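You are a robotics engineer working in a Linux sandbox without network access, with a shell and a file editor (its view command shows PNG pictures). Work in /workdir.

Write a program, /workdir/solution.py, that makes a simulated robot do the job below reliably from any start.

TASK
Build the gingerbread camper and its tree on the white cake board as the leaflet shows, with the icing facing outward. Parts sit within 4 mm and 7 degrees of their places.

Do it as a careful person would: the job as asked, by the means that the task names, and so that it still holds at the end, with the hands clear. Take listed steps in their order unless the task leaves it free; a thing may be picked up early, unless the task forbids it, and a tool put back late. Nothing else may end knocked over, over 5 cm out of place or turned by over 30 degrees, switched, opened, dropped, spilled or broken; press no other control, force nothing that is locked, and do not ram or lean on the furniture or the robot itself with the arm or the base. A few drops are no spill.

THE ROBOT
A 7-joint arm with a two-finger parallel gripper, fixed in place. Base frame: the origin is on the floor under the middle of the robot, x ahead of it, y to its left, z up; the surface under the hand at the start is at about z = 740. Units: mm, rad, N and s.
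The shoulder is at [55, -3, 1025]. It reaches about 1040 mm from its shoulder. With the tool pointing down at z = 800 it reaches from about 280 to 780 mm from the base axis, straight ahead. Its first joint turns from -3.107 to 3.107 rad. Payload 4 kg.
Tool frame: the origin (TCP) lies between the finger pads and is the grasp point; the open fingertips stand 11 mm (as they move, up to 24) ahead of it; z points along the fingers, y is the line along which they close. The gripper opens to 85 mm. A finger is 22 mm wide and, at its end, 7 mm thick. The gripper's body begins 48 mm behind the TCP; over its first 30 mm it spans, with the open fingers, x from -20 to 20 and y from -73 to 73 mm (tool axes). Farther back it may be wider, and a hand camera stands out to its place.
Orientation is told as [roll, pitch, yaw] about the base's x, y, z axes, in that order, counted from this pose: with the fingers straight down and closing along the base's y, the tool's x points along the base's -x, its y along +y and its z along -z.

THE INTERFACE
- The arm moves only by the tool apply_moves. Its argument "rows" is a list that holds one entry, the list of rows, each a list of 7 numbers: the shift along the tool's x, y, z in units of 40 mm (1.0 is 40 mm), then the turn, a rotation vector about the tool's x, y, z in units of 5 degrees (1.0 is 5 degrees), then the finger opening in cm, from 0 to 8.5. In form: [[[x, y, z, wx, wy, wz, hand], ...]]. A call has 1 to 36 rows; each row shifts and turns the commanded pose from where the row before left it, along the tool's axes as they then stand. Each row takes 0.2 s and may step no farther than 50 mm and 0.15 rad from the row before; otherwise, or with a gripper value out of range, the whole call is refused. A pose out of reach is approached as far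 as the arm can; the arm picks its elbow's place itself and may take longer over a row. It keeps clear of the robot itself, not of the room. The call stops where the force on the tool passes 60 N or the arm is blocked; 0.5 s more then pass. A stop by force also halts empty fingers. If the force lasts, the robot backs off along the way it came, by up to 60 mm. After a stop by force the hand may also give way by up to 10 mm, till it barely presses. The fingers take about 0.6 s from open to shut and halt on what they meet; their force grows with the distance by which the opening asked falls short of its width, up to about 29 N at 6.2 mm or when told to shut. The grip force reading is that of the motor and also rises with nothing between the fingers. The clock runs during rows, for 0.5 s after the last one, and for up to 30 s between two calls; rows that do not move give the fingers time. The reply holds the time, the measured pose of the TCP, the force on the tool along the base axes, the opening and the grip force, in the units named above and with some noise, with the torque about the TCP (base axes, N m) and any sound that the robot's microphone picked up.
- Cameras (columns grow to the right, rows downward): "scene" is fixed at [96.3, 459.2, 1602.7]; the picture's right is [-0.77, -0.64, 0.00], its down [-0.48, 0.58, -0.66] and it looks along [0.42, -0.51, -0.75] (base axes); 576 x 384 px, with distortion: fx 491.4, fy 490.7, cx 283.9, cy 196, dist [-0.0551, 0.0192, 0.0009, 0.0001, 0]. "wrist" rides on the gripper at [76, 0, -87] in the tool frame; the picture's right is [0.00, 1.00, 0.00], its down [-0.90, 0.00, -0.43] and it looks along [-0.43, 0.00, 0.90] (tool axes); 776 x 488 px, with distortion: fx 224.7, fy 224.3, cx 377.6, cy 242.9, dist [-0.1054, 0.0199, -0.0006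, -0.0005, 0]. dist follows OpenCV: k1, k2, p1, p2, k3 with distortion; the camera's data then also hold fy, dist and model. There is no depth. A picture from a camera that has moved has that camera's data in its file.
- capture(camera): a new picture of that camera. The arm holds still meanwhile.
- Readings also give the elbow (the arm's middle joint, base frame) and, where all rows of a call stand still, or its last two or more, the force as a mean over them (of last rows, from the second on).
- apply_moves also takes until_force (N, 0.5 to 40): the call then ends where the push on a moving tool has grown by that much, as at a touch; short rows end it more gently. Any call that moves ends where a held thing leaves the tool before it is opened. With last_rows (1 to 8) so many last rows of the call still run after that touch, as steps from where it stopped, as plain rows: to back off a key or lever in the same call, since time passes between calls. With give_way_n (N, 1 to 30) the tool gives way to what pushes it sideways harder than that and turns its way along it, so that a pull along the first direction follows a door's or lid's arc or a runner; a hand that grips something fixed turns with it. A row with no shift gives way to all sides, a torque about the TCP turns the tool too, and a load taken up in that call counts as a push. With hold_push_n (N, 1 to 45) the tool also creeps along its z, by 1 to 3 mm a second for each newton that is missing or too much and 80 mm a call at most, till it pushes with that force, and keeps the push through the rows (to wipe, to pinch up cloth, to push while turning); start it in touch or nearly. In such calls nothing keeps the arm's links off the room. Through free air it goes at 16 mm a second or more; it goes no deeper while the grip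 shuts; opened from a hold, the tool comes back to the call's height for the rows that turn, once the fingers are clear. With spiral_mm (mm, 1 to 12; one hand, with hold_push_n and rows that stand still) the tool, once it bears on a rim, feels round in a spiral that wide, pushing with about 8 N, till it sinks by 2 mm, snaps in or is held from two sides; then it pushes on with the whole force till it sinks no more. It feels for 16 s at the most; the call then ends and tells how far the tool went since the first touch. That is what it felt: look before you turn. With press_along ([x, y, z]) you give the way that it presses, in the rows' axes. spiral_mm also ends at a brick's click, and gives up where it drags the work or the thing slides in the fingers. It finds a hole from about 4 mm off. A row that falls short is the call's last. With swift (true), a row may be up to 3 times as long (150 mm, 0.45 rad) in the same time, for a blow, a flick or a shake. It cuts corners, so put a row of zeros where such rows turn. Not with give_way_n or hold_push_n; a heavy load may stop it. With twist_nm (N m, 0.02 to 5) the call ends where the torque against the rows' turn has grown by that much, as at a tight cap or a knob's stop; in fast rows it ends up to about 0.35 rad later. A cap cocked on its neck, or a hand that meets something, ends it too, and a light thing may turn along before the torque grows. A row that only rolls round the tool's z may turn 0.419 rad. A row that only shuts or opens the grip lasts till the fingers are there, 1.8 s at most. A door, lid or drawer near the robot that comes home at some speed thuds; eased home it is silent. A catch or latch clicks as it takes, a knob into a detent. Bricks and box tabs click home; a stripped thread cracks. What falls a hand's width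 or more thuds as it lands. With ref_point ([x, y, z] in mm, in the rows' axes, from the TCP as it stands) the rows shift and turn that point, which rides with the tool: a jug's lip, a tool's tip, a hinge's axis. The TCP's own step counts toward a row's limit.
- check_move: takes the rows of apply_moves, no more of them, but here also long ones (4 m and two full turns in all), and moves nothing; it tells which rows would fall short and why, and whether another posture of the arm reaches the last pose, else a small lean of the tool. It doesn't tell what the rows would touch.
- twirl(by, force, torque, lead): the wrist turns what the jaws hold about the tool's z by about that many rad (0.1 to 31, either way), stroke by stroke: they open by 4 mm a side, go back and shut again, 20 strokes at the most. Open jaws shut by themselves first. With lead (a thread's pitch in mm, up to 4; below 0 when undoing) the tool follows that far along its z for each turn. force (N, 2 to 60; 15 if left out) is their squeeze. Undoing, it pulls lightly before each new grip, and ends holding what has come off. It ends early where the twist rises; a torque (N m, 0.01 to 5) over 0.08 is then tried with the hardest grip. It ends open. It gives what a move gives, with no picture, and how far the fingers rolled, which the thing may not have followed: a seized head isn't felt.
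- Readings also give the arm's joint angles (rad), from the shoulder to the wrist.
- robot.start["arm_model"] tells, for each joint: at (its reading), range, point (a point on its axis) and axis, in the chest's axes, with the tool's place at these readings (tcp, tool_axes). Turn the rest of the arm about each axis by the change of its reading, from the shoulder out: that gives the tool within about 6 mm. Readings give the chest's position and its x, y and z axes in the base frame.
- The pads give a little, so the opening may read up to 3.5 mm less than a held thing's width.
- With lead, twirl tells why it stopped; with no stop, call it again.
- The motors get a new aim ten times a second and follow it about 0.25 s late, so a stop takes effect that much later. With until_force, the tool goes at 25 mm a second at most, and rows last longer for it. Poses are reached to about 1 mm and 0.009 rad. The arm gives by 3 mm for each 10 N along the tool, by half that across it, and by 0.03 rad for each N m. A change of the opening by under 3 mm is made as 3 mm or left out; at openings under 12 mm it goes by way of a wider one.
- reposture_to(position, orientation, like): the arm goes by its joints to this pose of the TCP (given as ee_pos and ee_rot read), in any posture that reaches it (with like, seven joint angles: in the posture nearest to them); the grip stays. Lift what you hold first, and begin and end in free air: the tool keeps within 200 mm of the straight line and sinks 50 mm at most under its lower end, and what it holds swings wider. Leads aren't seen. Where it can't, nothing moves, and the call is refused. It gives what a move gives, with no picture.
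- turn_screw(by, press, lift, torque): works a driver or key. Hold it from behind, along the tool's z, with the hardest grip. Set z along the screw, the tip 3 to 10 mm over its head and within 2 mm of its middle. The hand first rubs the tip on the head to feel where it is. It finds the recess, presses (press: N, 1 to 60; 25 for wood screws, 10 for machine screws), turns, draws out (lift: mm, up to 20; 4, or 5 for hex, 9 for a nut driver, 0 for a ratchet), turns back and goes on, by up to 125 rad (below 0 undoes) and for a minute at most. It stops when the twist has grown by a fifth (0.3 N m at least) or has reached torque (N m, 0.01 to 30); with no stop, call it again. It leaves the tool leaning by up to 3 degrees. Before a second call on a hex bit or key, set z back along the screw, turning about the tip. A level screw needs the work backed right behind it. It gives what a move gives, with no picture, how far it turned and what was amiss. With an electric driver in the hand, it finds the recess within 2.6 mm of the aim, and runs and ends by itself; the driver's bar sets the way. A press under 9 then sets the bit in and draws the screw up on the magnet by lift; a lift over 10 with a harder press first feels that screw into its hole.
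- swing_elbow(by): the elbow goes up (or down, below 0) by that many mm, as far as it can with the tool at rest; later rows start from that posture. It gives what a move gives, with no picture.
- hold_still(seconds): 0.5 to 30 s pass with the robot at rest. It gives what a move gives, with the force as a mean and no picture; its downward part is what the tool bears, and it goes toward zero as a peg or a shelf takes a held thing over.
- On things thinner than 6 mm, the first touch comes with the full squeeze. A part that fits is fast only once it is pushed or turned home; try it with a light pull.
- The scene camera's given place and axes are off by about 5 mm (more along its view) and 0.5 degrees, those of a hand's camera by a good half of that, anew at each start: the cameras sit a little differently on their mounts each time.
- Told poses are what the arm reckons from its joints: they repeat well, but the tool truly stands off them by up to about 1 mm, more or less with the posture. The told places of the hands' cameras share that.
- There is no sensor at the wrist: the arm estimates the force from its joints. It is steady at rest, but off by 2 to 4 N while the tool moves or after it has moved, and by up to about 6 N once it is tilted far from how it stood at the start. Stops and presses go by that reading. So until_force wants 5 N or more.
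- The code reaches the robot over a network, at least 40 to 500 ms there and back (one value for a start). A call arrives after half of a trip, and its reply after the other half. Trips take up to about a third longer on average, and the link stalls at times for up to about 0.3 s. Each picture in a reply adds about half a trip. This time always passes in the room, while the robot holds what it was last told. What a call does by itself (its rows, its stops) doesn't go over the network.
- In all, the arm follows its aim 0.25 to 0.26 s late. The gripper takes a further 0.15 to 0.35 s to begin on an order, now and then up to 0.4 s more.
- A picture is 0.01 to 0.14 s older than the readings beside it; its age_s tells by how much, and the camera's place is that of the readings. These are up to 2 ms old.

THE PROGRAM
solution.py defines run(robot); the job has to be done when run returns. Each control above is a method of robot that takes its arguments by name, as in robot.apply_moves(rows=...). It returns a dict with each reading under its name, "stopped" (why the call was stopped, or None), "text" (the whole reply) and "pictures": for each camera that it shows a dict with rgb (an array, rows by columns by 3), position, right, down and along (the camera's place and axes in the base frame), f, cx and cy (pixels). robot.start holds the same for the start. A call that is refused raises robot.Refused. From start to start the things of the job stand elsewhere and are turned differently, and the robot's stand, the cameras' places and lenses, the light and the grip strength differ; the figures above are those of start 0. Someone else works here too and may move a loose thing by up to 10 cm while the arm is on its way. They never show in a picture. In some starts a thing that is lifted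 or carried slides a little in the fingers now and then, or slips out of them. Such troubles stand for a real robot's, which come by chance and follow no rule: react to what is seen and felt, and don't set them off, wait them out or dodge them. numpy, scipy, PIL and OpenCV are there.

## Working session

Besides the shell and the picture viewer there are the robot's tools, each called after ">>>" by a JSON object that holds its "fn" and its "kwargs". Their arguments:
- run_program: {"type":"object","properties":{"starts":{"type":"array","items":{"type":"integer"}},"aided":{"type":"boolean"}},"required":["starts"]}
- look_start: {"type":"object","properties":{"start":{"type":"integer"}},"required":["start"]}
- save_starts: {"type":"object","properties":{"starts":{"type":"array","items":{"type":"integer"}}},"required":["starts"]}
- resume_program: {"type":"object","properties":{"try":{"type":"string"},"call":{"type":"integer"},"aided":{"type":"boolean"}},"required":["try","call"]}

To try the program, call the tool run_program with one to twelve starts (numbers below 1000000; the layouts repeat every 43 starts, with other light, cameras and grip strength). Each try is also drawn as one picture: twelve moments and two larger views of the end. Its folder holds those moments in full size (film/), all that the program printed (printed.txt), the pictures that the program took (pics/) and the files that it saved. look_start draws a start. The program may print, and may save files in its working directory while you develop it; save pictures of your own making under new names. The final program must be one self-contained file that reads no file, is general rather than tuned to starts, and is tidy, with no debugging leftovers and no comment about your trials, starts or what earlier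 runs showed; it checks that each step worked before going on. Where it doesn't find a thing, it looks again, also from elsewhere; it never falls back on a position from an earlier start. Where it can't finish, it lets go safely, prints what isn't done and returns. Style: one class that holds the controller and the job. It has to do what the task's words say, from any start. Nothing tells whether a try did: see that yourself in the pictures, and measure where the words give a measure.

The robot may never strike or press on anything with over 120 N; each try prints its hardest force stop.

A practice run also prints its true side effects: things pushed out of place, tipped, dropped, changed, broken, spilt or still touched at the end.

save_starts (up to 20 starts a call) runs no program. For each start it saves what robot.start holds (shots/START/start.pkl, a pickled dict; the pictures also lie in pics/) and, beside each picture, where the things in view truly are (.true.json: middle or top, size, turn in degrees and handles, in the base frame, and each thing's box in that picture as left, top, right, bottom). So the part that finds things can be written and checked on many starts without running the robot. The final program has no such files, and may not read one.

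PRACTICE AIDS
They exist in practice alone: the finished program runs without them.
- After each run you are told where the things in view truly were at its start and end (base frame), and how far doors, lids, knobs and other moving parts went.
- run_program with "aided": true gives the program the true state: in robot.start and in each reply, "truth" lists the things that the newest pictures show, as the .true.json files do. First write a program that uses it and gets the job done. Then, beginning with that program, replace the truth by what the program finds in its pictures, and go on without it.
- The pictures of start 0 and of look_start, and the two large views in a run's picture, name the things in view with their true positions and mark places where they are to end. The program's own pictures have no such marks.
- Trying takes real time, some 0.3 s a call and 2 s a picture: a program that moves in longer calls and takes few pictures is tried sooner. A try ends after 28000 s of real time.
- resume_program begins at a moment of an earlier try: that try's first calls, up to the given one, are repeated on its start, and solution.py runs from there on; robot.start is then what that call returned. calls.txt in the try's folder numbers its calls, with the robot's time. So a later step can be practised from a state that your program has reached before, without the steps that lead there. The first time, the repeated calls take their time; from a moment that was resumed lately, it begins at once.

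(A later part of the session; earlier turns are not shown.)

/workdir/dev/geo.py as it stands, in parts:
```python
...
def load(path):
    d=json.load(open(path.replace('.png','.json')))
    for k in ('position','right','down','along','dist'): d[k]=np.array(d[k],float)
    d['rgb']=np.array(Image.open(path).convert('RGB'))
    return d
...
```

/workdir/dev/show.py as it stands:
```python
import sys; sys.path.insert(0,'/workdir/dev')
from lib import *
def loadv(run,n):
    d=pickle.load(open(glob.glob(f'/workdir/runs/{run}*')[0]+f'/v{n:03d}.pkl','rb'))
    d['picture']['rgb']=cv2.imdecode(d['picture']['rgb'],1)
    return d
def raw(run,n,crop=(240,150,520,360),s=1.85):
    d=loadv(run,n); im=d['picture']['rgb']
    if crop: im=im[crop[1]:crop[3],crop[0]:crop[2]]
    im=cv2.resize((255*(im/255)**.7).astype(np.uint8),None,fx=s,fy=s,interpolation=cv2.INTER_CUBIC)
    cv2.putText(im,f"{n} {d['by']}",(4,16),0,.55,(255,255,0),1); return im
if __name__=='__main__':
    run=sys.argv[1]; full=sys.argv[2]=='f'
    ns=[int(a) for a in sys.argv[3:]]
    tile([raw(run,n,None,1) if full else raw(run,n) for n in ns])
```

View /workdir/tmp/a.png

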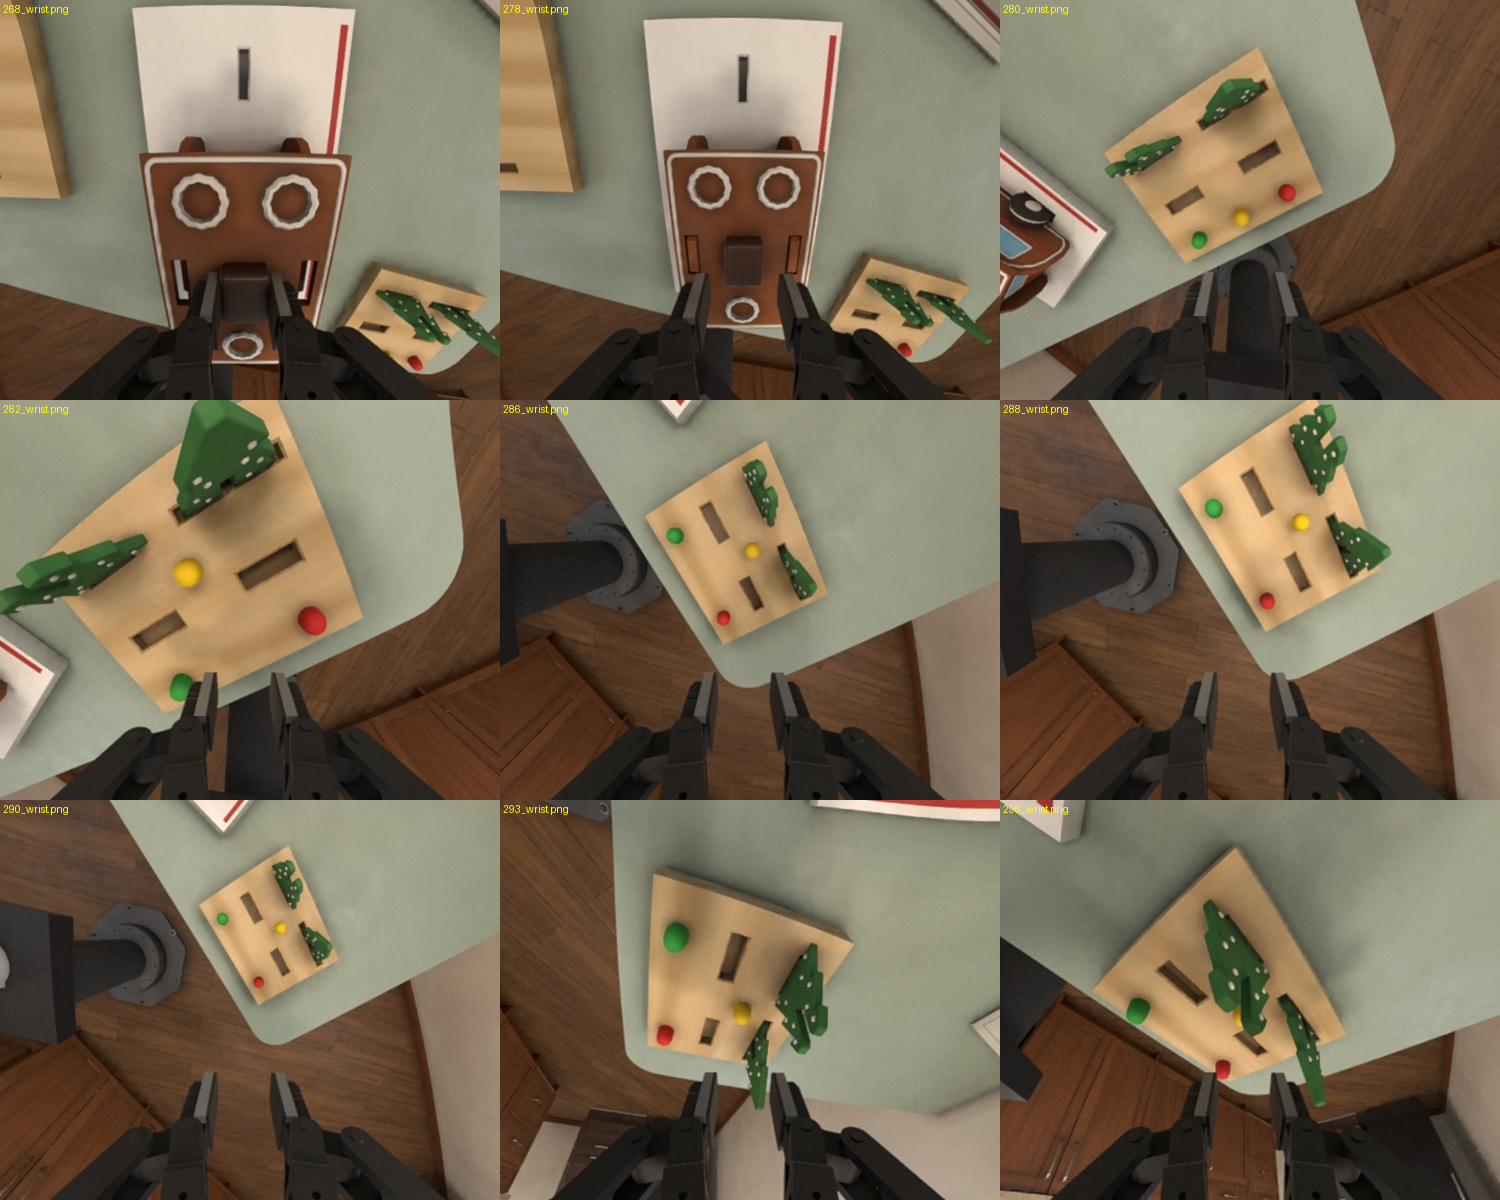

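>>> {"fn": "run_program", "kwargs": {"starts": [23,66,148,63,65,70], "aided": true}}

```text
start 23: the program ran to its end; ended at 716 s after 436 calls; force stops 0; side effects: none; picture: runs/054_start23/film.png
truly, at the start (base frame, mm): slotted cake board middle [335.0, -512.0, 751.0], turned 127.0 degrees; door side cookie middle [566.0, -227.0, 801.0], turned -147.0 degrees; window side cookie middle [606.0, -290.0, 801.0], turned 33.0 degrees; end wall cookie middle [687.0, -327.0, 793.0], turned -147.0 degrees; chocolate wheel cookie middle [183.0, -618.0, 771.0], turned -144.0 degrees; end wall cookie middle [607.0, -379.0, 793.0], turned -147.0 degrees; chocolate wheel cookie middle [109.0, -672.0, 771.0], turned -144.0 degrees; roof cookie middle [247.0, -835.0, 751.0], turned 71.0 degrees; red gumdrop middle [75.0, -641.0, 772.0], turned -144.0 degrees; green gumdrop middle [163.0, -576.0, 772.0], turned -144.0 degrees; yellow gumdrop middle [119.0, -609.0, 772.0], turned -144.0 degrees; forked tree cookie middle [215.0, -662.0, 792.0], turned -144.0 degrees; pointed tree cookie middle [141.0, -717.0, 796.0], turned -144.0 degrees
truly, at the end (base frame, mm): slotted cake board middle [335.0, -512.0, 751.0], turned 127.0 degrees; door side cookie middle [387.0, -519.0, 801.0], turned 127.0 degrees; window side cookie middle [328.0, -564.0, 801.0], turned -52.0 degrees; end wall cookie middle [320.0, -492.0, 793.0], turned -143.0 degrees; chocolate wheel cookie middle [412.0, -527.0, 771.0], turned 127.0 degrees; roof cookie middle [359.0, -541.0, 855.0], turned 127.0 degrees; red gumdrop middle [390.0, -580.0, 861.0], turned -112.0 degrees; green gumdrop middle [346.0, -488.0, 861.0], turned -113.0 degrees; yellow gumdrop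 middle [311.0, -515.0, 861.0], turned -113.0 degrees; forked tree cookie middle [279.0, -438.0, 792.0], turned -53.0 degrees; pointed tree cookie middle [279.0, -438.0, 809.0], turned -142.0 degrees; leaflet middle [599.0, -688.0, 873.0], turned -140.0 degrees; small cookie holder middle [152.0, -653.0, 751.0], turned -144.0 degrees; large cookie holder middle [606.0, -290.0, 751.0], turned -147.0 degrees
The camper and its tree are built.

start 66: the program ran to its end; ended at 633 s after 429 calls; force stops 0; side effects: none; picture: runs/054_start66/film.png
truly, at the start (base frame, mm): slotted cake board middle [335.0, -512.0, 751.0], turned 127.0 degrees; door side cookie middle [566.0, -227.0, 801.0], turned -147.0 degrees; window side cookie middle [606.0, -290.0, 801.0], turned 33.0 degrees; end wall cookie middle [687.0, -327.0, 793.0], turned -147.0 degrees; chocolate wheel cookie middle [183.0, -618.0, 771.0], turned -144.0 degrees; end wall cookie middle [607.0, -379.0, 793.0], turned -147.0 degrees; chocolate wheel cookie middle [109.0, -672.0, 771.0], turned -144.0 degrees; roof cookie middle [247.0, -835.0, 751.0], turned 71.0 degrees; red gumdrop middle [75.0, -641.0, 772.0], turned -144.0 degrees; green gumdrop middle [163.0, -576.0, 772.0], turned -144.0 degrees; yellow gumdrop middle [119.0, -609.0, 772.0], turned -144.0 degrees; forked tree cookie middle [215.0, -662.0, 792.0], turned -144.0 degrees; pointed tree cookie middle [141.0, -717.0, 796.0], turned -144.0 degrees; small cookie holder middle [152.0, -653.0, 751.0], turned -144.0 degrees
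truly, at the end (base frame, mm): slotted cake board middle [335.0, -512.0, 751.0], turned 127.0 degrees; door side cookie middle [387.0, -520.0, 801.0], turned 127.0 degrees; window side cookie middle [328.0, -564.0, 801.0], turned -53.0 degrees; end wall cookie middle [320.0, -492.0, 793.0], turned -143.0 degrees; chocolate wheel cookie middle [329.0, -592.0, 771.0], turned 127.0 degrees; chocolate wheel cookie middle [412.0, -527.0, 771.0], turned 127.0 degrees; roof cookie middle [356.0, -542.0, 855.0], turned 127.0 degrees; red gumdrop middle [386.0, -582.0, 861.0], turned -114.0 degrees; green gumdrop middle [343.0, -489.0, 861.0], turned -113.0 degrees; yellow gumdrop middle [308.0, -516.0, 861.0], turned -113.0 degrees; forked tree cookie middle [278.0, -438.0, 792.0], turned -53.0 degrees; pointed tree cookie middle [278.0, -438.0, 809.0], turned -143.0 degrees; leaflet middle [657.0, -711.0, 873.0], turned -132.0 degrees; small cookie holder middle [152.0, -653.0, 751.0], turned -144.0 degrees; large cookie holder middle [606.0, -290.0, 751.0], turned -147.0 degrees
The camper and its tree are built.

start 148: the program ran to its end; ended at 633 s after 430 calls; force stops 0; side effects: none; picture: runs/054_start148/film.png
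truly, at the start (base frame, mm): slotted cake board middle [287.0, -540.0, 751.0], turned -61.0 degrees; door side cookie middle [501.0, -235.0, 801.0], turned -140.0 degrees; window side cookie middle [549.0, -293.0, 801.0], turned 40.0 degrees; end wall cookie middle [634.0, -320.0, 793.0], turned -140.0 degrees; chocolate wheel cookie middle [83.0, -617.0, 771.0], turned -126.0 degrees; end wall cookie middle [561.0, -381.0, 793.0], turned -140.0 degrees; chocolate wheel cookie middle [30.0, -692.0, 771.0], turned -126.0 degrees; roof cookie middle [251.0, -836.0, 751.0], turned -108.0 degrees; red gumdrop middle [-12.0, -673.0, 772.0], turned -126.0 degrees; green gumdrop middle [52.0, -583.0, 772.0], turned -126.0 degrees; yellow gumdrop middle [20.0, -628.0, 772.0], turned -126.0 degrees; forked tree cookie middle [128.0, -649.0, 792.0], turned -126.0 degrees; pointed tree cookie middle [75.0, -724.0, 796.0], turned -126.0 degrees; small cookie holder middle [65.0, -660.0, 751.0], turned -126.0 degrees; large cookie holder middle [549.0, -293.0, 751.0], turned -140.0 degrees
truly, at the end (base frame, mm): slotted cake board middle [287.0, -540.0, 751.0], turned -61.0 degrees; door side cookie middle [237.0, -526.0, 801.0], turned -61.0 degrees; window side cookie middle [302.0, -491.0, 801.0], turned 119.0 degrees; chocolate wheel cookie middle [305.0, -463.0, 771.0], turned 119.0 degrees; end wall cookie middle [239.0, -453.0, 793.0], turned -151.0 degrees; roof cookie middle [270.0, -509.0, 855.0], turned -61.0 degrees; red gumdrop middle [247.0, -466.0, 861.0], turned -90.0 degrees; green gumdrop middle [276.0, -564.0, 861.0], turned -91.0 degrees; yellow gumdrop middle [314.0, -543.0, 861.0], turned -88.0 degrees; forked tree cookie middle [332.0, -622.0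, 792.0], turned -61.0 degrees; pointed tree cookie middle [332.0, -622.0, 809.0], turned -151.0 degrees; leaflet middle [610.0, -720.0, 873.0], turned -141.0 degrees; small cookie holder middle [65.0, -660.0, 751.0], turned -126.0 degrees; large cookie holder middle [549.0, -293.0, 751.0], turned -140.0 degrees
The camper and its tree are built.

start 63: the program ran to its end; ended at 832 s after 517 calls; force stops 0; side effects: none; picture: runs/054_start63/film.png
truly, at the start (base frame, mm): slotted cake board middle [392.0, -372.0, 751.0], turned 134.0 degrees; door side cookie middle [527.0, -176.0, 801.0], turned -118.0 degrees; window side cookie middle [593.0, -211.0, 801.0], turned 62.0 degrees; end wall cookie middle [682.0, -203.0, 793.0], turned -118.0 degrees; chocolate wheel cookie middle [185.0, -516.0, 771.0], turned -134.0 degrees; end wall cookie middle [637.0, -288.0, 793.0], turned -118.0 degrees; chocolate wheel cookie middle [120.0, -582.0, 771.0], turned -134.0 degrees; roof cookie middle [374.0, -767.0, 751.0], turned 37.0 degrees; red gumdrop middle [82.0, -557.0, 772.0], turned -134.0 degrees; green gumdrop middle [159.0, -478.0, 772.0], turned -134.0 degrees; yellow gumdrop middle [120.0, -517.0, 772.0], turned -134.0 degrees; forked tree cookie middle [224.0, -555.0, 792.0], turned -134.0 degrees; pointed tree cookie middle [160.0, -620.0, 796.0], turned -134.0 degrees; small cookie holder middle [160.0, -556.0, 751.0], turned -134.0 degrees; leaflet middle [615.0, -539.0, 873.0], turned -135.0 degrees; large cookie holder middle [593.0, -211.0, 751.0], turned -118.0 degrees
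truly, at the end (base frame, mm): slotted cake board middle [392.0, -372.0, 751.0], turned 134.0 degrees; door side cookie middle [444.0, -372.0, 801.0], turned 134.0 degrees; window side cookie middle [391.0, -424.0, 801.0], turned -46.0 degrees; end wall cookie middle [375.0, -353.0, 793.0], turned -136.0 degrees; chocolate wheel cookie middle [395.0, -451.0, 771.0], turned 134.0 degrees; roof cookie middle [418.0, -397.0, 855.0], turned 134.0 degrees; red gumdrop middle [453.0, -433.0, 861.0], turned -128.0 degrees; green gumdrop middle [398.0, -346.0, 861.0], turned -107.0 degrees; yellow gumdrop middle [367.0, -376.0, 861.0], turned -106.0 degrees; forked tree cookie middle [328.0, -305.0, 792.0], turned -46.0 degrees; pointed tree cookie middle [328.0, -305.0, 809.0], turned -136.0 degrees; large cookie holder middle [593.0, -211.0, 751.0], turned -118.0 degrees; leaflet middle [738.0, -391.0, 873.0], turned -141.0 degrees; small cookie holder middle [160.0, -556.0, 751.0], turned -134.0 degrees
The camper and its tree are built.

start 65: the program ran to its end; ended at 859 s after 487 calls; force stops 0; side effects: none; picture: runs/054_start65/film.png
truly, at the start (base frame, mm): slotted cake board middle [406.0, -441.0, 751.0], turned -25.0 degrees; door side cookie middle [570.0, -254.0, 801.0], turned -114.0 degrees; window side cookie middle [639.0, -284.0, 801.0], turned 66.0 degrees; end wall cookie middle [727.0, -270.0, 793.0], turned -114.0 degrees; chocolate wheel cookie middle [210.0, -514.0, 771.0], turned -134.0 degrees; end wall cookie middle [688.0, -358.0, 793.0], turned -114.0 degrees; chocolate wheel cookie middle [147.0, -581.0, 771.0], turned -134.0 degrees; roof cookie middle [399.0, -763.0, 751.0], turned 129.0 degrees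; red gumdrop middle [108.0, -556.0, 772.0], turned -134.0 degrees; green gumdrop middle [184.0, -477.0, 772.0], turned -134.0 degrees; yellow gumdrop middle [146.0, -516.0, 772.0], turned -134.0 degrees; forked tree cookie middle [250.0, -552.0, 792.0], turned -134.0 degrees; pointed tree cookie middle [187.0, -619.0, 796.0], turned -134.0 degrees; small cookie holder middle [186.0, -554.0, 751.0], turned -134.0 degrees
truly, at the end (base frame, mm): slotted cake board middle [406.0, -441.0, 751.0], turned -25.0 degrees; door side cookie middle [356.0, -460.0, 801.0], turned -24.0 degrees; window side cookie middle [388.0, -392.0, 801.0], turned 155.0 degrees; chocolate wheel cookie middle [374.0, -369.0, 771.0], turned 155.0 degrees; roof cookie middle [373.0, -427.0, 855.0], turned -25.0 degrees; red gumdrop middle [327.0, -406.0, 861.0], turned -115.0 degrees; green gumdrop middle [408.0, -468.0, 861.0], turned -115.0 degrees; yellow gumdrop middle [427.0, -428.0, 861.0], turned -115.0 degrees; forked tree cookie middle [490.0, -479.0, 792.0], turned -25.0 degrees; pointed tree cookie middle [490.0, -480.0, 809.0], turned -114.0 degrees; leaflet middle [691.0, -581.0, 873.0], turned -136.0 degrees; large cookie holder middle [639.0, -284.0, 751.0], turned -114.0 degrees; small cookie holder middle [186.0, -554.0, 751.0], turned -134.0 degrees
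The camper and its tree are built.

start 70: the program ran to its end; ended at 825 s after 459 calls; force stops 0; side effects: none; picture: runs/054_start70/film.png
truly, at the start (base frame, mm): slotted cake board middle [446.0, -541.0, 751.0], turned -38.0 degrees; door side cookie middle [593.0, -185.0, 801.0], turned -164.0 degrees; window side cookie middle [613.0, -258.0, 801.0], turned 16.0 degrees; end wall cookie middle [680.0, -317.0, 793.0], turned -164.0 degrees; chocolate wheel cookie middle [199.0, -623.0, 771.0], turned -131.0 degrees; end wall cookie middle [587.0, -343.0, 793.0], turned -164.0 degrees; chocolate wheel cookie middle [139.0, -692.0, 771.0], turned -131.0 degrees; roof cookie middle [310.0, -838.0, 751.0], turned 61.0 degrees; red gumdrop middle [99.0, -670.0, 772.0], turned -131.0 degrees; green gumdrop middle [171.0, -586.0, 772.0], turned -131.0 degrees; yellow gumdrop middle [135.0, -628.0, 772.0], turned -131.0 degrees; forked tree cookie middle [241.0, -659.0, 792.0], turned -131.0 degrees; pointed tree cookie middle [180.0, -728.0, 796.0], turned -131.0 degrees; large cookie holder middle [613.0, -258.0, 751.0], turned -164.0 degrees; camping bowl middle [781.0, -131.0, 764.0], turned -135.0 degrees; camping bowl middle [785.0, 14.0, 764.0], turned -135.0 degrees
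truly, at the end (base frame, mm): slotted cake board middle [446.0, -541.0, 751.0], turned -38.0 degrees; door side cookie middle [393.0, -547.0, 801.0], turned -38.0 degrees; window side cookie middle [440.0, -489.0, 801.0], turned 141.0 degrees; end wall cookie middle [369.0, -480.0, 793.0], turned -129.0 degrees; chocolate wheel cookie middle [367.0, -545.0, 771.0], turned 142.0 degrees; roof cookie middle [417.0, -518.0, 855.0], turned -39.0 degrees; red gumdrop middle [378.0, -486.0, 861.0], turned -98.0 degrees; green gumdrop middle [442.0, -567.0, 861.0], turned -129.0 degrees; yellow gumdrop middle [470.0, -532.0, 861.0], turned -99.0 degrees; forked tree cookie middle [518.0, -599.0, 792.0], turned -39.0 degrees; pointed tree cookie middle [519.0, -599.0, 809.0], turned -129.0 degrees; leaflet middle [683.0, -711.0, 873.0], turned -133.0 degrees; large cookie holder middle [613.0, -258.0, 751.0], turned -164.0 degrees; small cookie holder middle [176.0, -664.0, 751.0], turned -131.0 degrees
The camper and its tree are built.
```

View /workdir/runs/054_start63/film.png

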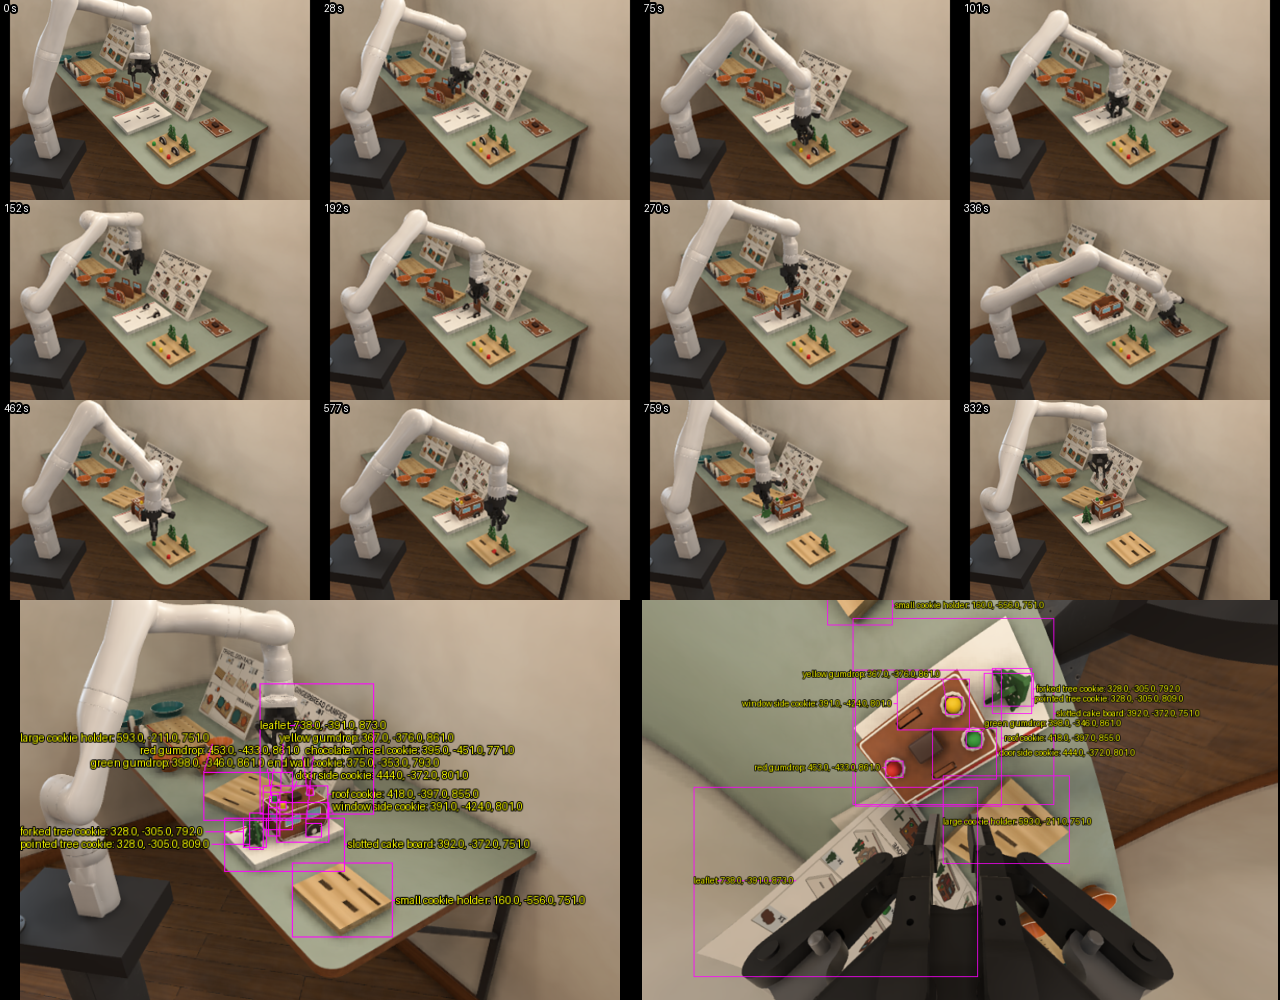

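```bash
cd /workdir; python dev/judge.py '054_*' | cut -c1-220; grep -hE "NOTE|FAILED|stopped|LOST|HEARD|plan roof" runs/054_*/log.txt | cut -c1-150
```

```text
054_start23 OK worst 3.0 closings 22 maxF 4.5 views 103
     in-hand: [(46, 'door side', [-2.5, -0.4, 1.8], 0)]
054_start63 OK worst 1.9 closings 27 maxF 7.2 views 134
     [red gumdrop] PICK FAILED
     [red gumdrop] NOTE survey [ 125.7 -576.1  765. ] tilt 21 toward -47 misfit 0.71
     [red gumdrop] plan red gumdrop: cost 21.2 small holder NOTE return heading 0 pitches [ 0.         20.50854058] cover 1.5 left 0 height 10.0
     [red gumdrop] NOTE upright
     in-hand: [(97, 'red gumdrop', [0.3, 1.2, -1.2], 23), (98, 'red gumdrop', [0.6, 0.1, -1.4], 23), (99, 'red gumdrop', [0.8, 0.1, -0.8], 23)]
054_start65 OK worst 2.2 closings 30 maxF 16.9 views 110
     in-hand: [(56, 'roof', [-2.9, -0.5, 6.1], 2), (64, 'roof', [0.2, -0.8, 3.6], 1)]
054_start66 OK worst 2.0 closings 20 maxF 6.2 views 105
054_start70 OK worst 1.5 closings 27 maxF 4.0 views 110
     in-hand: [(54, 'roof', [-6.3, -0.1, 3.9], 4), (55, 'roof', [-2.4, -0.8, 2.9], 48), (56, 'roof', [-5.4, -0.9, 5.7], 6), (97, 'forked tree', [-0.1, 0.7, -0.6], 4), (104, 'pointed tree', [-1.7, -1.7, -0.7], 11), (105, 
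054_start148 OK worst 3.0 closings 21 maxF 7.2 views 100
   plan roof: cost 4.9 cake board heading 0 pitch 38 lean 0 goal 0
   plan roof: cost 4.9 cake board heading 180 pitch 38 lean 0 goal 0
   plan roof: cost 4.8 large holder heading 270 pitch 30 lean 0 goal 9
   plan roof: cost 0.3 cake board heading 180 pitch 0 lean 0 goal 0
   PICK FAILED
   NOTE survey [ 125.7 -576.1  765. ] tilt 21 toward -47 misfit 0.71
   plan red gumdrop: cost 21.2 small holder NOTE return heading 0 pitches [ 0.         20.50854058] cover 1.5 left 0 height 10.0
   NOTE upright
   plan roof: cost 3.8 large holder heading 180 pitch 30 lean 0 goal 13
   plan roof: cost 1.5 cake board heading 270 pitch 0 lean 0 goal 0
   plan roof: cost 4.9 cake board heading 180 pitch 38 lean 0 goal 0
   plan roof: cost 6.9 large holder heading 180 pitch 54 lean 0 goal 16
   plan roof: cost 1.6 cake board heading 270 pitch 0 lean 0 goal 0
```

```bash
cd /workdir; cat > dev/leaf.py <<'E'
import sys, glob, pickle, numpy as np
for run in sorted(glob.glob('runs/'+sys.argv[1])):
    hist={}
    for f in sorted(glob.glob(run+'/v*.pkl')):
        d=pickle.load(open(f,'rb'))
        for t in d['truth'] or []:
            n=t['name'] if 'name' in t else t['what']
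            if any(w in n for w in ('cookie middle','gumdrop')) or ('cookie' in n and 'holder' not in n): continue
            p=np.array(t.get('middle',t.get('top')),float)
            hist.setdefault(n,[]).append((int(f[-7:-4]),p,d['by']))
    out=[]
    for n,h in hist.items():
        if n!='leaflet' and 'holder' not in n and 'board' not in n: continue
        places=[]
        for k,p,by in h:
            if not any(np.linalg.norm(p-q)<3 for _,q,_ in places): places.append((k,p,by))
        if len(places)>1 or n=='leaflet': out.append(n+' '+' '.join(f"v{k}:{p[:2].round().tolist()}" for k,p,by in places))
    print(run[5:], '; '.join(out))
E
python - <<'E'
import pickle
d=pickle.load(open('/workdir/runs/054_start63/v050.pkl','rb'))
for t in d['truth']:
    if 'leaf' in str(t): print(t)
E
python dev/leaf.py '054_*'; ls runs | head -3; ls runs/049_start140 | head -5
```

```text
{'name': 'leaflet', 'centre': [615.0, -539.0, 873.0], 'size': [420.0, 193.0, 265.0], 'yaw': -135.0, 'tilt': 0, 'foot_top_z': [740.0, 1005.0]}
002_start1
003_start0
004_start0
calls.txt
film
film.png
log.txt
picsTraceback (most recent call last):
  File "/workdir/dev/leaf.py", line 17, in <module>
    if len(places)>1 or n=='leaflet': out.append(n+' '+' '.join(f"v{k}:{p[:2].round().tolist()}" for k,p,by in places))
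                                                       ~~~~~~~~^^^^^^^^^^^^^^^^^^^^^^^^^^^^^^^^^^^^^^^^^^^^^^^^^^^^^^^
  File "/workdir/dev/leaf.py", line 17, in <genexpr>
    if len(places)>1 or n=='leaflet': out.append(n+' '+' '.join(f"v{k}:{p[:2].round().tolist()}" for k,p,by in places))
                                                                        ~^^^^
IndexError: too many indices for array: array is 0-dimensional, but 1 were indexed
```

```bash
cd /workdir; sed -i "s/t.get('middle',t.get('top'))/t['centre']/" dev/leaf.py; python dev/leaf.py '05[0-4]_*' | grep leaf;  python dev/leaf.py '04[5-9]_*' | grep leaf; df -h . | tail -1
```

```text
050_start146 leaflet v13:[607.0, -668.0]
051_start148 leaflet v1:[610.0, -720.0]
053_start23 leaflet v1:[599.0, -688.0]
053_start26 leaflet v1:[701.0, -633.0]
054_start148 leaflet v1:[610.0, -720.0]
054_start23 leaflet v1:[599.0, -688.0]
054_start63 leaflet v1:[615.0, -539.0] v54:[738.0, -391.0]
054_start65 leaflet v1:[691.0, -581.0]
054_start66 leaflet v1:[657.0, -711.0]
054_start70 leaflet v1:[683.0, -711.0]
045_start100 leaflet v1:[526.0, -687.0]
045_start101 leaflet v1:[579.0, -496.0] v59:[582.0, -497.0]
045_start102 leaflet v1:[769.0, -210.0]
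045_start91 leaflet v1:[662.0, -561.0]
045_start92 leaflet v1:[691.0, -581.0]
045_start93 leaflet v1:[663.0, -598.0]
045_start94 leaflet v1:[858.0, -191.0]
045_start95 leaflet v1:[617.0, -650.0]
045_start96 leaflet v1:[497.0, -622.0]
045_start97 leaflet v1:[610.0, -642.0]
045_start98 leaflet v1:[592.0, -578.0]
045_start99 leaflet v1:[647.0, -656.0]
046_start95 leaflet v3:[617.0, -650.0]
047_start103 leaflet v1:[606.0, -668.0]
047_start104 leaflet v1:[658.0, -702.0]
047_start105 leaflet v1:[610.0, -720.0]
047_start129 leaflet v1:[787.0, -144.0]
047_start130 leaflet v1:[577.0, -721.0]
047_start131 leaflet v1:[700.0, -650.0]
047_start132 leaflet v1:[602.0, -522.0]
047_start133 leaflet v1:[793.0, -2.0]
047_start134 leaflet v1:[662.0, -561.0]
047_start135 leaflet v1:[691.0, -581.0]
047_start136 leaflet v1:[663.0, -598.0]
047_start95 leaflet v1:[617.0, -650.0]
048_start133 leaflet v1:[793.0, -2.0]
049_start137 leaflet v1:[858.0, -191.0]
049_start138 leaflet v1:[617.0, -650.0]
049_start139 leaflet v1:[497.0, -622.0]
049_start140 leaflet v1:[610.0, -642.0]
049_start141 leaflet v1:[592.0, -578.0]
049_start142 leaflet v1:[647.0, -656.0]
049_start143 leaflet v1:[525.0, -687.0]
049_start144 leaflet v1:[579.0, -496.0]
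049_start145 leaflet v1:[769.0, -210.0]
049_start146 leaflet v1:[607.0, -668.0]
049_start147 leaflet v1:[658.0, -702.0]
049_start148 leaflet v1:[610.0, -720.0]
/dev/vda        252G   13G   69G  16% /
```

```bash
cd /workdir; cat dev/replay.py dev/mk.sh; sed -n 1,243p src/a_models.py
```

```text
import sys; sys.path.insert(0,'/workdir/dev')
from show import *
import builtins
def log(*a): pass
import lib; lib.log=log
STARTS={}; M0=pose(76.3,0,-86.6,pitch=-25.5)@pose(yaw=90)
def builder(run,n):
    """a CamperBuilder in the state of dump n, and its view"""
    d=loadv(run,n)
    if 0 not in STARTS: STARTS[0]=pickle.load(open('/workdir/shots/0/start.pkl','rb'))
    b=CamperBuilder(SimpleNamespace(start=STARTS[0]))
    b.reply=d['reply']; b.correction=d['correction']
    for k,(h,s) in d['state'].items(): b.things[k].host,b.things[k].seat=h,s
    v=make_view(d['picture'],b.correction); v.tool=d.get('tool',v.told@np.linalg.inv(M0)); b.bias=d.get('bias',np.zeros(3))
    v.blinds=[(make_shape(hand_faces(b.reply["grip_width"])), v.tool)]; v.number=n
    return b,v,d
def bodies_of(b,v): return [(t.shape,b.where(t.name,v.tool)) for t in b.known()]
#!/bin/bash
cd /workdir
if [ "$1" = final ]; then cat src/a_models.py src/b_vision.py src/c_job.py | grep -v '#DBG' | cat -s > /tmp/s.py; python3 - <<'P'
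import re
s=''.join(l for f in ('a_models','b_vision','c_job') for l in open(f'/workdir/src/{f}.py') if '#DBG' not in l)
s=re.sub(r'\n\n\n+(    )',r'\n\n\1',s); s=re.sub(r'\n\n\n\n+','\n\n\n',s)
open('/workdir/solution.py','w').write(s)
P
else cat src/a_models.py src/b_vision.py src/c_job.py > solution.py; fi
python3 -m py_compile solution.py && wc -l solution.py
"""Builds the gingerbread camper and its tree on the cake board.

Lengths are in mm. A pose is a 4 x 4 matrix. Every thing of the kit has a shape model, which
is fitted to the edges in the wrist camera's pictures; that camera is calibrated on the board.
"""
from contextlib import suppress
from copy import copy
from itertools import product
from types import SimpleNamespace

import cv2
import numpy as np
from scipy.linalg import eigh
from scipy.optimize import least_squares
from scipy.spatial.transform import Rotation

TABLE = 740.0
BASE_HEIGHT = 22.0
GUMDROP_MIDDLE = 9.0
UP = np.array([0.0, 0.0, 1.0])

# For each kind of surface: its colour, and how far log(R/G), log(B/G) and log(brightness) stray.
COLOURS = {
    "table": ((135, 139, 118), (0.06, 0.07, 0.30)),
    "white": ((220, 217, 200), (0.08, 0.08, 0.22)),
    "wood": ((168, 141, 95), (0.06, 0.10, 0.32)),
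    "cookie": ((116, 68, 41), (0.12, 0.14, 0.40)),
    "chocolate": ((58, 45, 36), (0.12, 0.12, 0.38)),
    "groove": ((70, 54, 34), (0.10, 0.14, 0.40)),
    "slot": ((84, 79, 69), (0.09, 0.09, 0.38)),
    "red": ((165, 52, 42), (0.28, 0.16, 0.38)),
    "yellow": ((186, 150, 32), (0.10, 0.40, 0.38)),
    "green": ((54, 122, 50), (0.20, 0.20, 0.38)),
    "fir": ((54, 86, 44), (0.15, 0.15, 0.42)),
    "blue": ((112, 142, 150), (0.13, 0.11, 0.35)),
    "hand": ((34, 33, 30), (0.10, 0.10, 0.40)),
}
COLOUR_INDEX = {name: index for index, name in enumerate(COLOURS)}
PALETTE, PALETTE_SPREAD = np.array(list(COLOURS.values()), np.float32).transpose(1, 0, 2)


def pose(x=0.0, y=0.0, z=0.0, yaw=0.0, pitch=0.0, roll=0.0):
    """A pose from a place and angles in degrees: yaw, then pitch and roll about its own axes."""
    result = np.eye(4)
    result[:3, :3] = Rotation.from_euler("ZYX", [yaw, pitch, roll], degrees=True).as_matrix()
    result[:3, 3] = x, y, z
    return result


def nudge(vector):
    """A pose from a shift and a rotation vector in degrees."""
    result = np.eye(4)
    result[:3, :3] = cv2.Rodrigues(np.radians(np.asarray(vector[3:6], float)))[0]
    result[:3, 3] = vector[:3]
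    return result


def difference(first, second):
    """The nudge that leads from the first pose to the second, in the first one's axes."""
    step = np.linalg.inv(first) @ second
    return np.r_[step[:3, 3], Rotation.from_matrix(step[:3, :3]).as_rotvec(degrees=True)]


def moved(frame, points):
    return np.asarray(points, float) @ frame[:3, :3].T + frame[:3, 3]


def shifted(frame, shift):
    result = frame.copy()
    result[:3, 3] += shift
    return result


def tilt_of(frame):
    """The angle between a pose's z and the upright, in degrees."""
    return np.degrees(np.arccos(np.clip(frame[2, 2], -1, 1)))


def bearing_of(vector):
    return np.degrees(np.arctan2(vector[1], vector[0]))


def rectangle(x, y, width, height):
    return np.array([(-1, -1), (1, -1), (1, 1), (-1, 1)]) * (width / 2, height / 2) + (x, y)


def arc(x, y, radius, first, last, count):
    angles = np.radians(np.linspace(first, last, count))
    return np.c_[x + radius * np.cos(angles), y + radius * np.sin(angles)]


def circle(radius, count=20):
    return arc(0, 0, radius, 0, 360, count + 1)[:-1]


def mirrored(right_half):
    half = np.asarray(right_half, float)
    return np.vstack([half, half[::-1] * (-1, 1)])


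def patch(outline, level, colour, layer=0.0):
    """A flat face; layer lifts it in the depth test alone, to paint it over its ground."""
    return [(np.c_[outline, np.full(len(outline), float(level))], colour, layer)]


def band(lower, upper, colour):
    return [(np.array([lower[i - 1], lower[i], upper[i], upper[i - 1]]), colour, 0.0)
            for i in range(len(lower))]


def prism(outline, low, high, colour):
    bottom, top = patch(outline, low, colour)[0][0], patch(outline, high, colour)[0][0]
    return [(top, colour, 0.0), (bottom[::-1], colour, 0.0)] + band(bottom, top, colour)


def lathe(profile, colour, x=0.0, y=0.0, count=12):
    loops = [patch(circle(radius, count) + (x, y), level, colour)[0][0] for radius, level in profile]
    return [face for pair in zip(loops, loops[1:]) for face in band(*pair, colour)]


def placed(frame, faces):
    return [(moved(frame, corners), colour, layer) for corners, colour, layer in faces]


def upright(faces):
    """Stands a flat drawing on its edge, with its upper face toward -y."""
    return placed(pose(roll=90), faces)


def make_shape(faces, smooth=False):
    """Prepares faces for drawing, and lays sample points along their edges."""
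    loops, normals, samples = [], [], []
    for index, (corners, _, _) in enumerate(faces):
        following = np.roll(corners, -1, axis=0)
        normal = np.cross(corners, following).sum(axis=0)
        normals.append(normal / np.linalg.norm(normal))
        loop = []
        for start, end in zip(corners, following):
            length = np.linalg.norm(end - start)
            along = (end - start) / length
            loop.extend(np.linspace(start, end, int(length // 10) + 1, endpoint=False))
            count = max(1, round(length / (2.0 if length < 12 else 3.5)))
            outward = np.cross(along, normals[-1])
            samples.extend(np.r_[start + along * length * (k + 0.5) / count, along, outward, index]
                           for k in range(count))
        loops.append(np.array(loop))
    samples = np.array(samples)
    return SimpleNamespace(
        corners=np.vstack(loops), ends=np.cumsum([0] + [len(loop) for loop in loops]),
        normals=np.array(normals), colours=np.array([COLOUR_INDEX[face[1]] for face in faces]),
        layers=np.array([face[2] for face in faces]), points=samples[:, :3],
        alongs=samples[:, 3:6], outwards=samples[:, 6:9], faces=samples[:, 9].astype(int), smooth=smooth)


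def board_faces():
    slots = [(-59, 52.5, 41.4, 12), (-59, -52.5, 41.4, 12), (-37, 37, 61, 7.7), (-37, -37, 61, 7.7),
             (-99, 0, 7.7, 37), (25, 0, 7.7, 37), (93, 0, 37, 7.7)]
    faces = prism(rectangle(0, 0, 280, 170), -BASE_HEIGHT, 0, "white")
    faces += patch(rectangle(0, -77.9, 260, 5.8), 0.2, "red")
    return faces + [face for slot in slots for face in patch(rectangle(*slot), -2, "slot", 2.2)]


def holder_faces(width, depth, grooves):
    faces = prism(rectangle(0, 0, width, depth), -BASE_HEIGHT, 0, "wood")
    return faces + [face for groove in grooves for face in patch(rectangle(*groove), 0, "groove", 0.2)]


def pane(x, y, width, height, colour):
    return (patch(rectangle(x, y, width + 5, height + 5), 4, "white", 0.1)
            + patch(rectangle(x, y, width, height), 4, colour, 0.2))


def side_faces(panes):
    def rounded(inset):
        return np.vstack([arc(66, 16, 16 - inset, -90, 0, 4), arc(48, 48, 34 - inset, 0, 90, 7)])

    outline = mirrored([(30, -12), (30, 0), *rounded(0), (15, 82), (15, 91)])
    faces = prism(outline, -3.5, 3.5, "cookie")
    faces += patch(mirrored(rounded(3.5)), 4, "white") + patch(mirrored(rounded(6.5)), 4, "cookie", 0.05)
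    return upright(faces + [face for item in panes for face in pane(*item)])


def wheel_faces():
    faces = (prism(circle(21.6), -5.4, -1.3, "chocolate") + prism(circle(21.6), 1.3, 5.4, "chocolate")
             + lathe([(21.4, -1.3), (21.4, 1.3)], "white", count=20))
    hub = patch(circle(8.1), 5.7, "white")
    return upright(faces + hub + placed(pose(roll=180), hub))


def roof_faces():
    faces = prism(rectangle(0, 0, 146, 100), 0, 7, "cookie")
    faces += patch(rectangle(0, 0, 143, 97), 7.5, "white") + patch(rectangle(0, 0, 137, 91), 7.5, "cookie", 0.1)
    faces += prism(rectangle(0, 0, 34, 26), 7, 23, "chocolate")
    for y in (-37, 37):
        faces += patch(rectangle(0, y, 32.5, 9), 7, "slot", 0.8)
    for x, y in RINGS.values():
        faces += lathe([(14, 7), (13.5, 10.5), (10.5, 10.5), (10, 7)], "white", x, y)
    return faces


def gumdrop_faces(colour):
    profile = [(0.5, 0), (7.4, 0), (8.8, 1.2), (8.35, 7.2), (7.9, 12.2),
               (6.8, 16.2), (4.7, 18.7), (2.3, 20.1), (0.5, 20.4)]
    return lathe(profile, colour, count=16)


def hand_faces(opening):
    """A generous outline of the gripper, which hides part of every wrist picture."""
    inner, tip = opening / 2, fingertip(opening)
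    pad = [(inner, tip + 1), (inner, tip - 40), (inner + 17, tip - 40), (inner + 9, tip + 1)]
    inner_link = [(inner + 1, tip - 38), (5, -80), (25, -80), (inner + 20, tip - 42)]
    outer_link = [(inner + 12, tip - 38), (50, -80), (78, -80), (inner + 36, tip - 42)]
    faces = placed(pose(yaw=90, roll=90), prism(np.array(pad), -12, 12, "hand")
                   + prism(np.array(inner_link), -20, 20, "hand") + prism(np.array(outer_link), -14, 14, "hand"))
    return faces + placed(pose(yaw=180), faces) + prism(rectangle(0, 0, 70, 80), -85, -66, "hand")


def fingertip(opening):
    """How far the fingertips stand ahead of the TCP."""
    return 24.0 - 13.0 * (opening / 85.0) ** 2.5


WAYS = circle(1, 24)
RINGS = {"yellow": (50, 22), "green": (50, -22), "red": (-50, 0)}
LARGE_GROOVES = [(0, 0, 65, 11), (0, -75, 65, 11), (48, 75, 41, 11), (-48, 75, 41, 11)]
SMALL_GROOVES = [(-46, -10, 43, 14), (46, -10, 43, 14), (-46, 45, 41, 11), (46, 45, 73, 11)]
END_OUTLINE = mirrored([(18, -12), (18, 0), (32, 0), (32, 75)])
TREE_BOUGHS = [(34, 0), (22, 30), (27, 30), (16, 58), (20, 58)]
FORKED_OUTLINE = mirrored([(18, -12), (18, 0), *TREE_BOUGHS, (13, 72), (4, 72), (4, 36)])
POINTED_OUTLINE = mirrored([(4, 36), (4, 0), *TREE_BOUGHS, (3, 94)])
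SHAPES = {name: make_shape(faces, smooth="gumdrop" in name) for name, faces in {
    "board": board_faces(),
    "large holder": holder_faces(190, 200, LARGE_GROOVES),
    "small holder": holder_faces(180, 150, SMALL_GROOVES),
    "wheel": wheel_faces(),
    "end wall": upright(prism(END_OUTLINE, -3.5, 3.5, "cookie") + pane(0, 51.5, 42, 23, "blue")),
    "window side": side_faces([(-34, 54, 44, 24, "blue"), (34, 54, 44, 24, "blue")]),
    "door side": side_faces([(-30, 54, 50, 23, "blue"), (34, 37, 27, 54, "red")]),
    "roof": roof_faces(),
    "forked tree": upright(prism(FORKED_OUTLINE, -3.5, 3.5, "fir")),
    "pointed tree": upright(prism(POINTED_OUTLINE, -3.5, 3.5, "fir")),
    **{f"{colour} gumdrop": gumdrop_faces(colour) for colour in RINGS},
}.items()}
```

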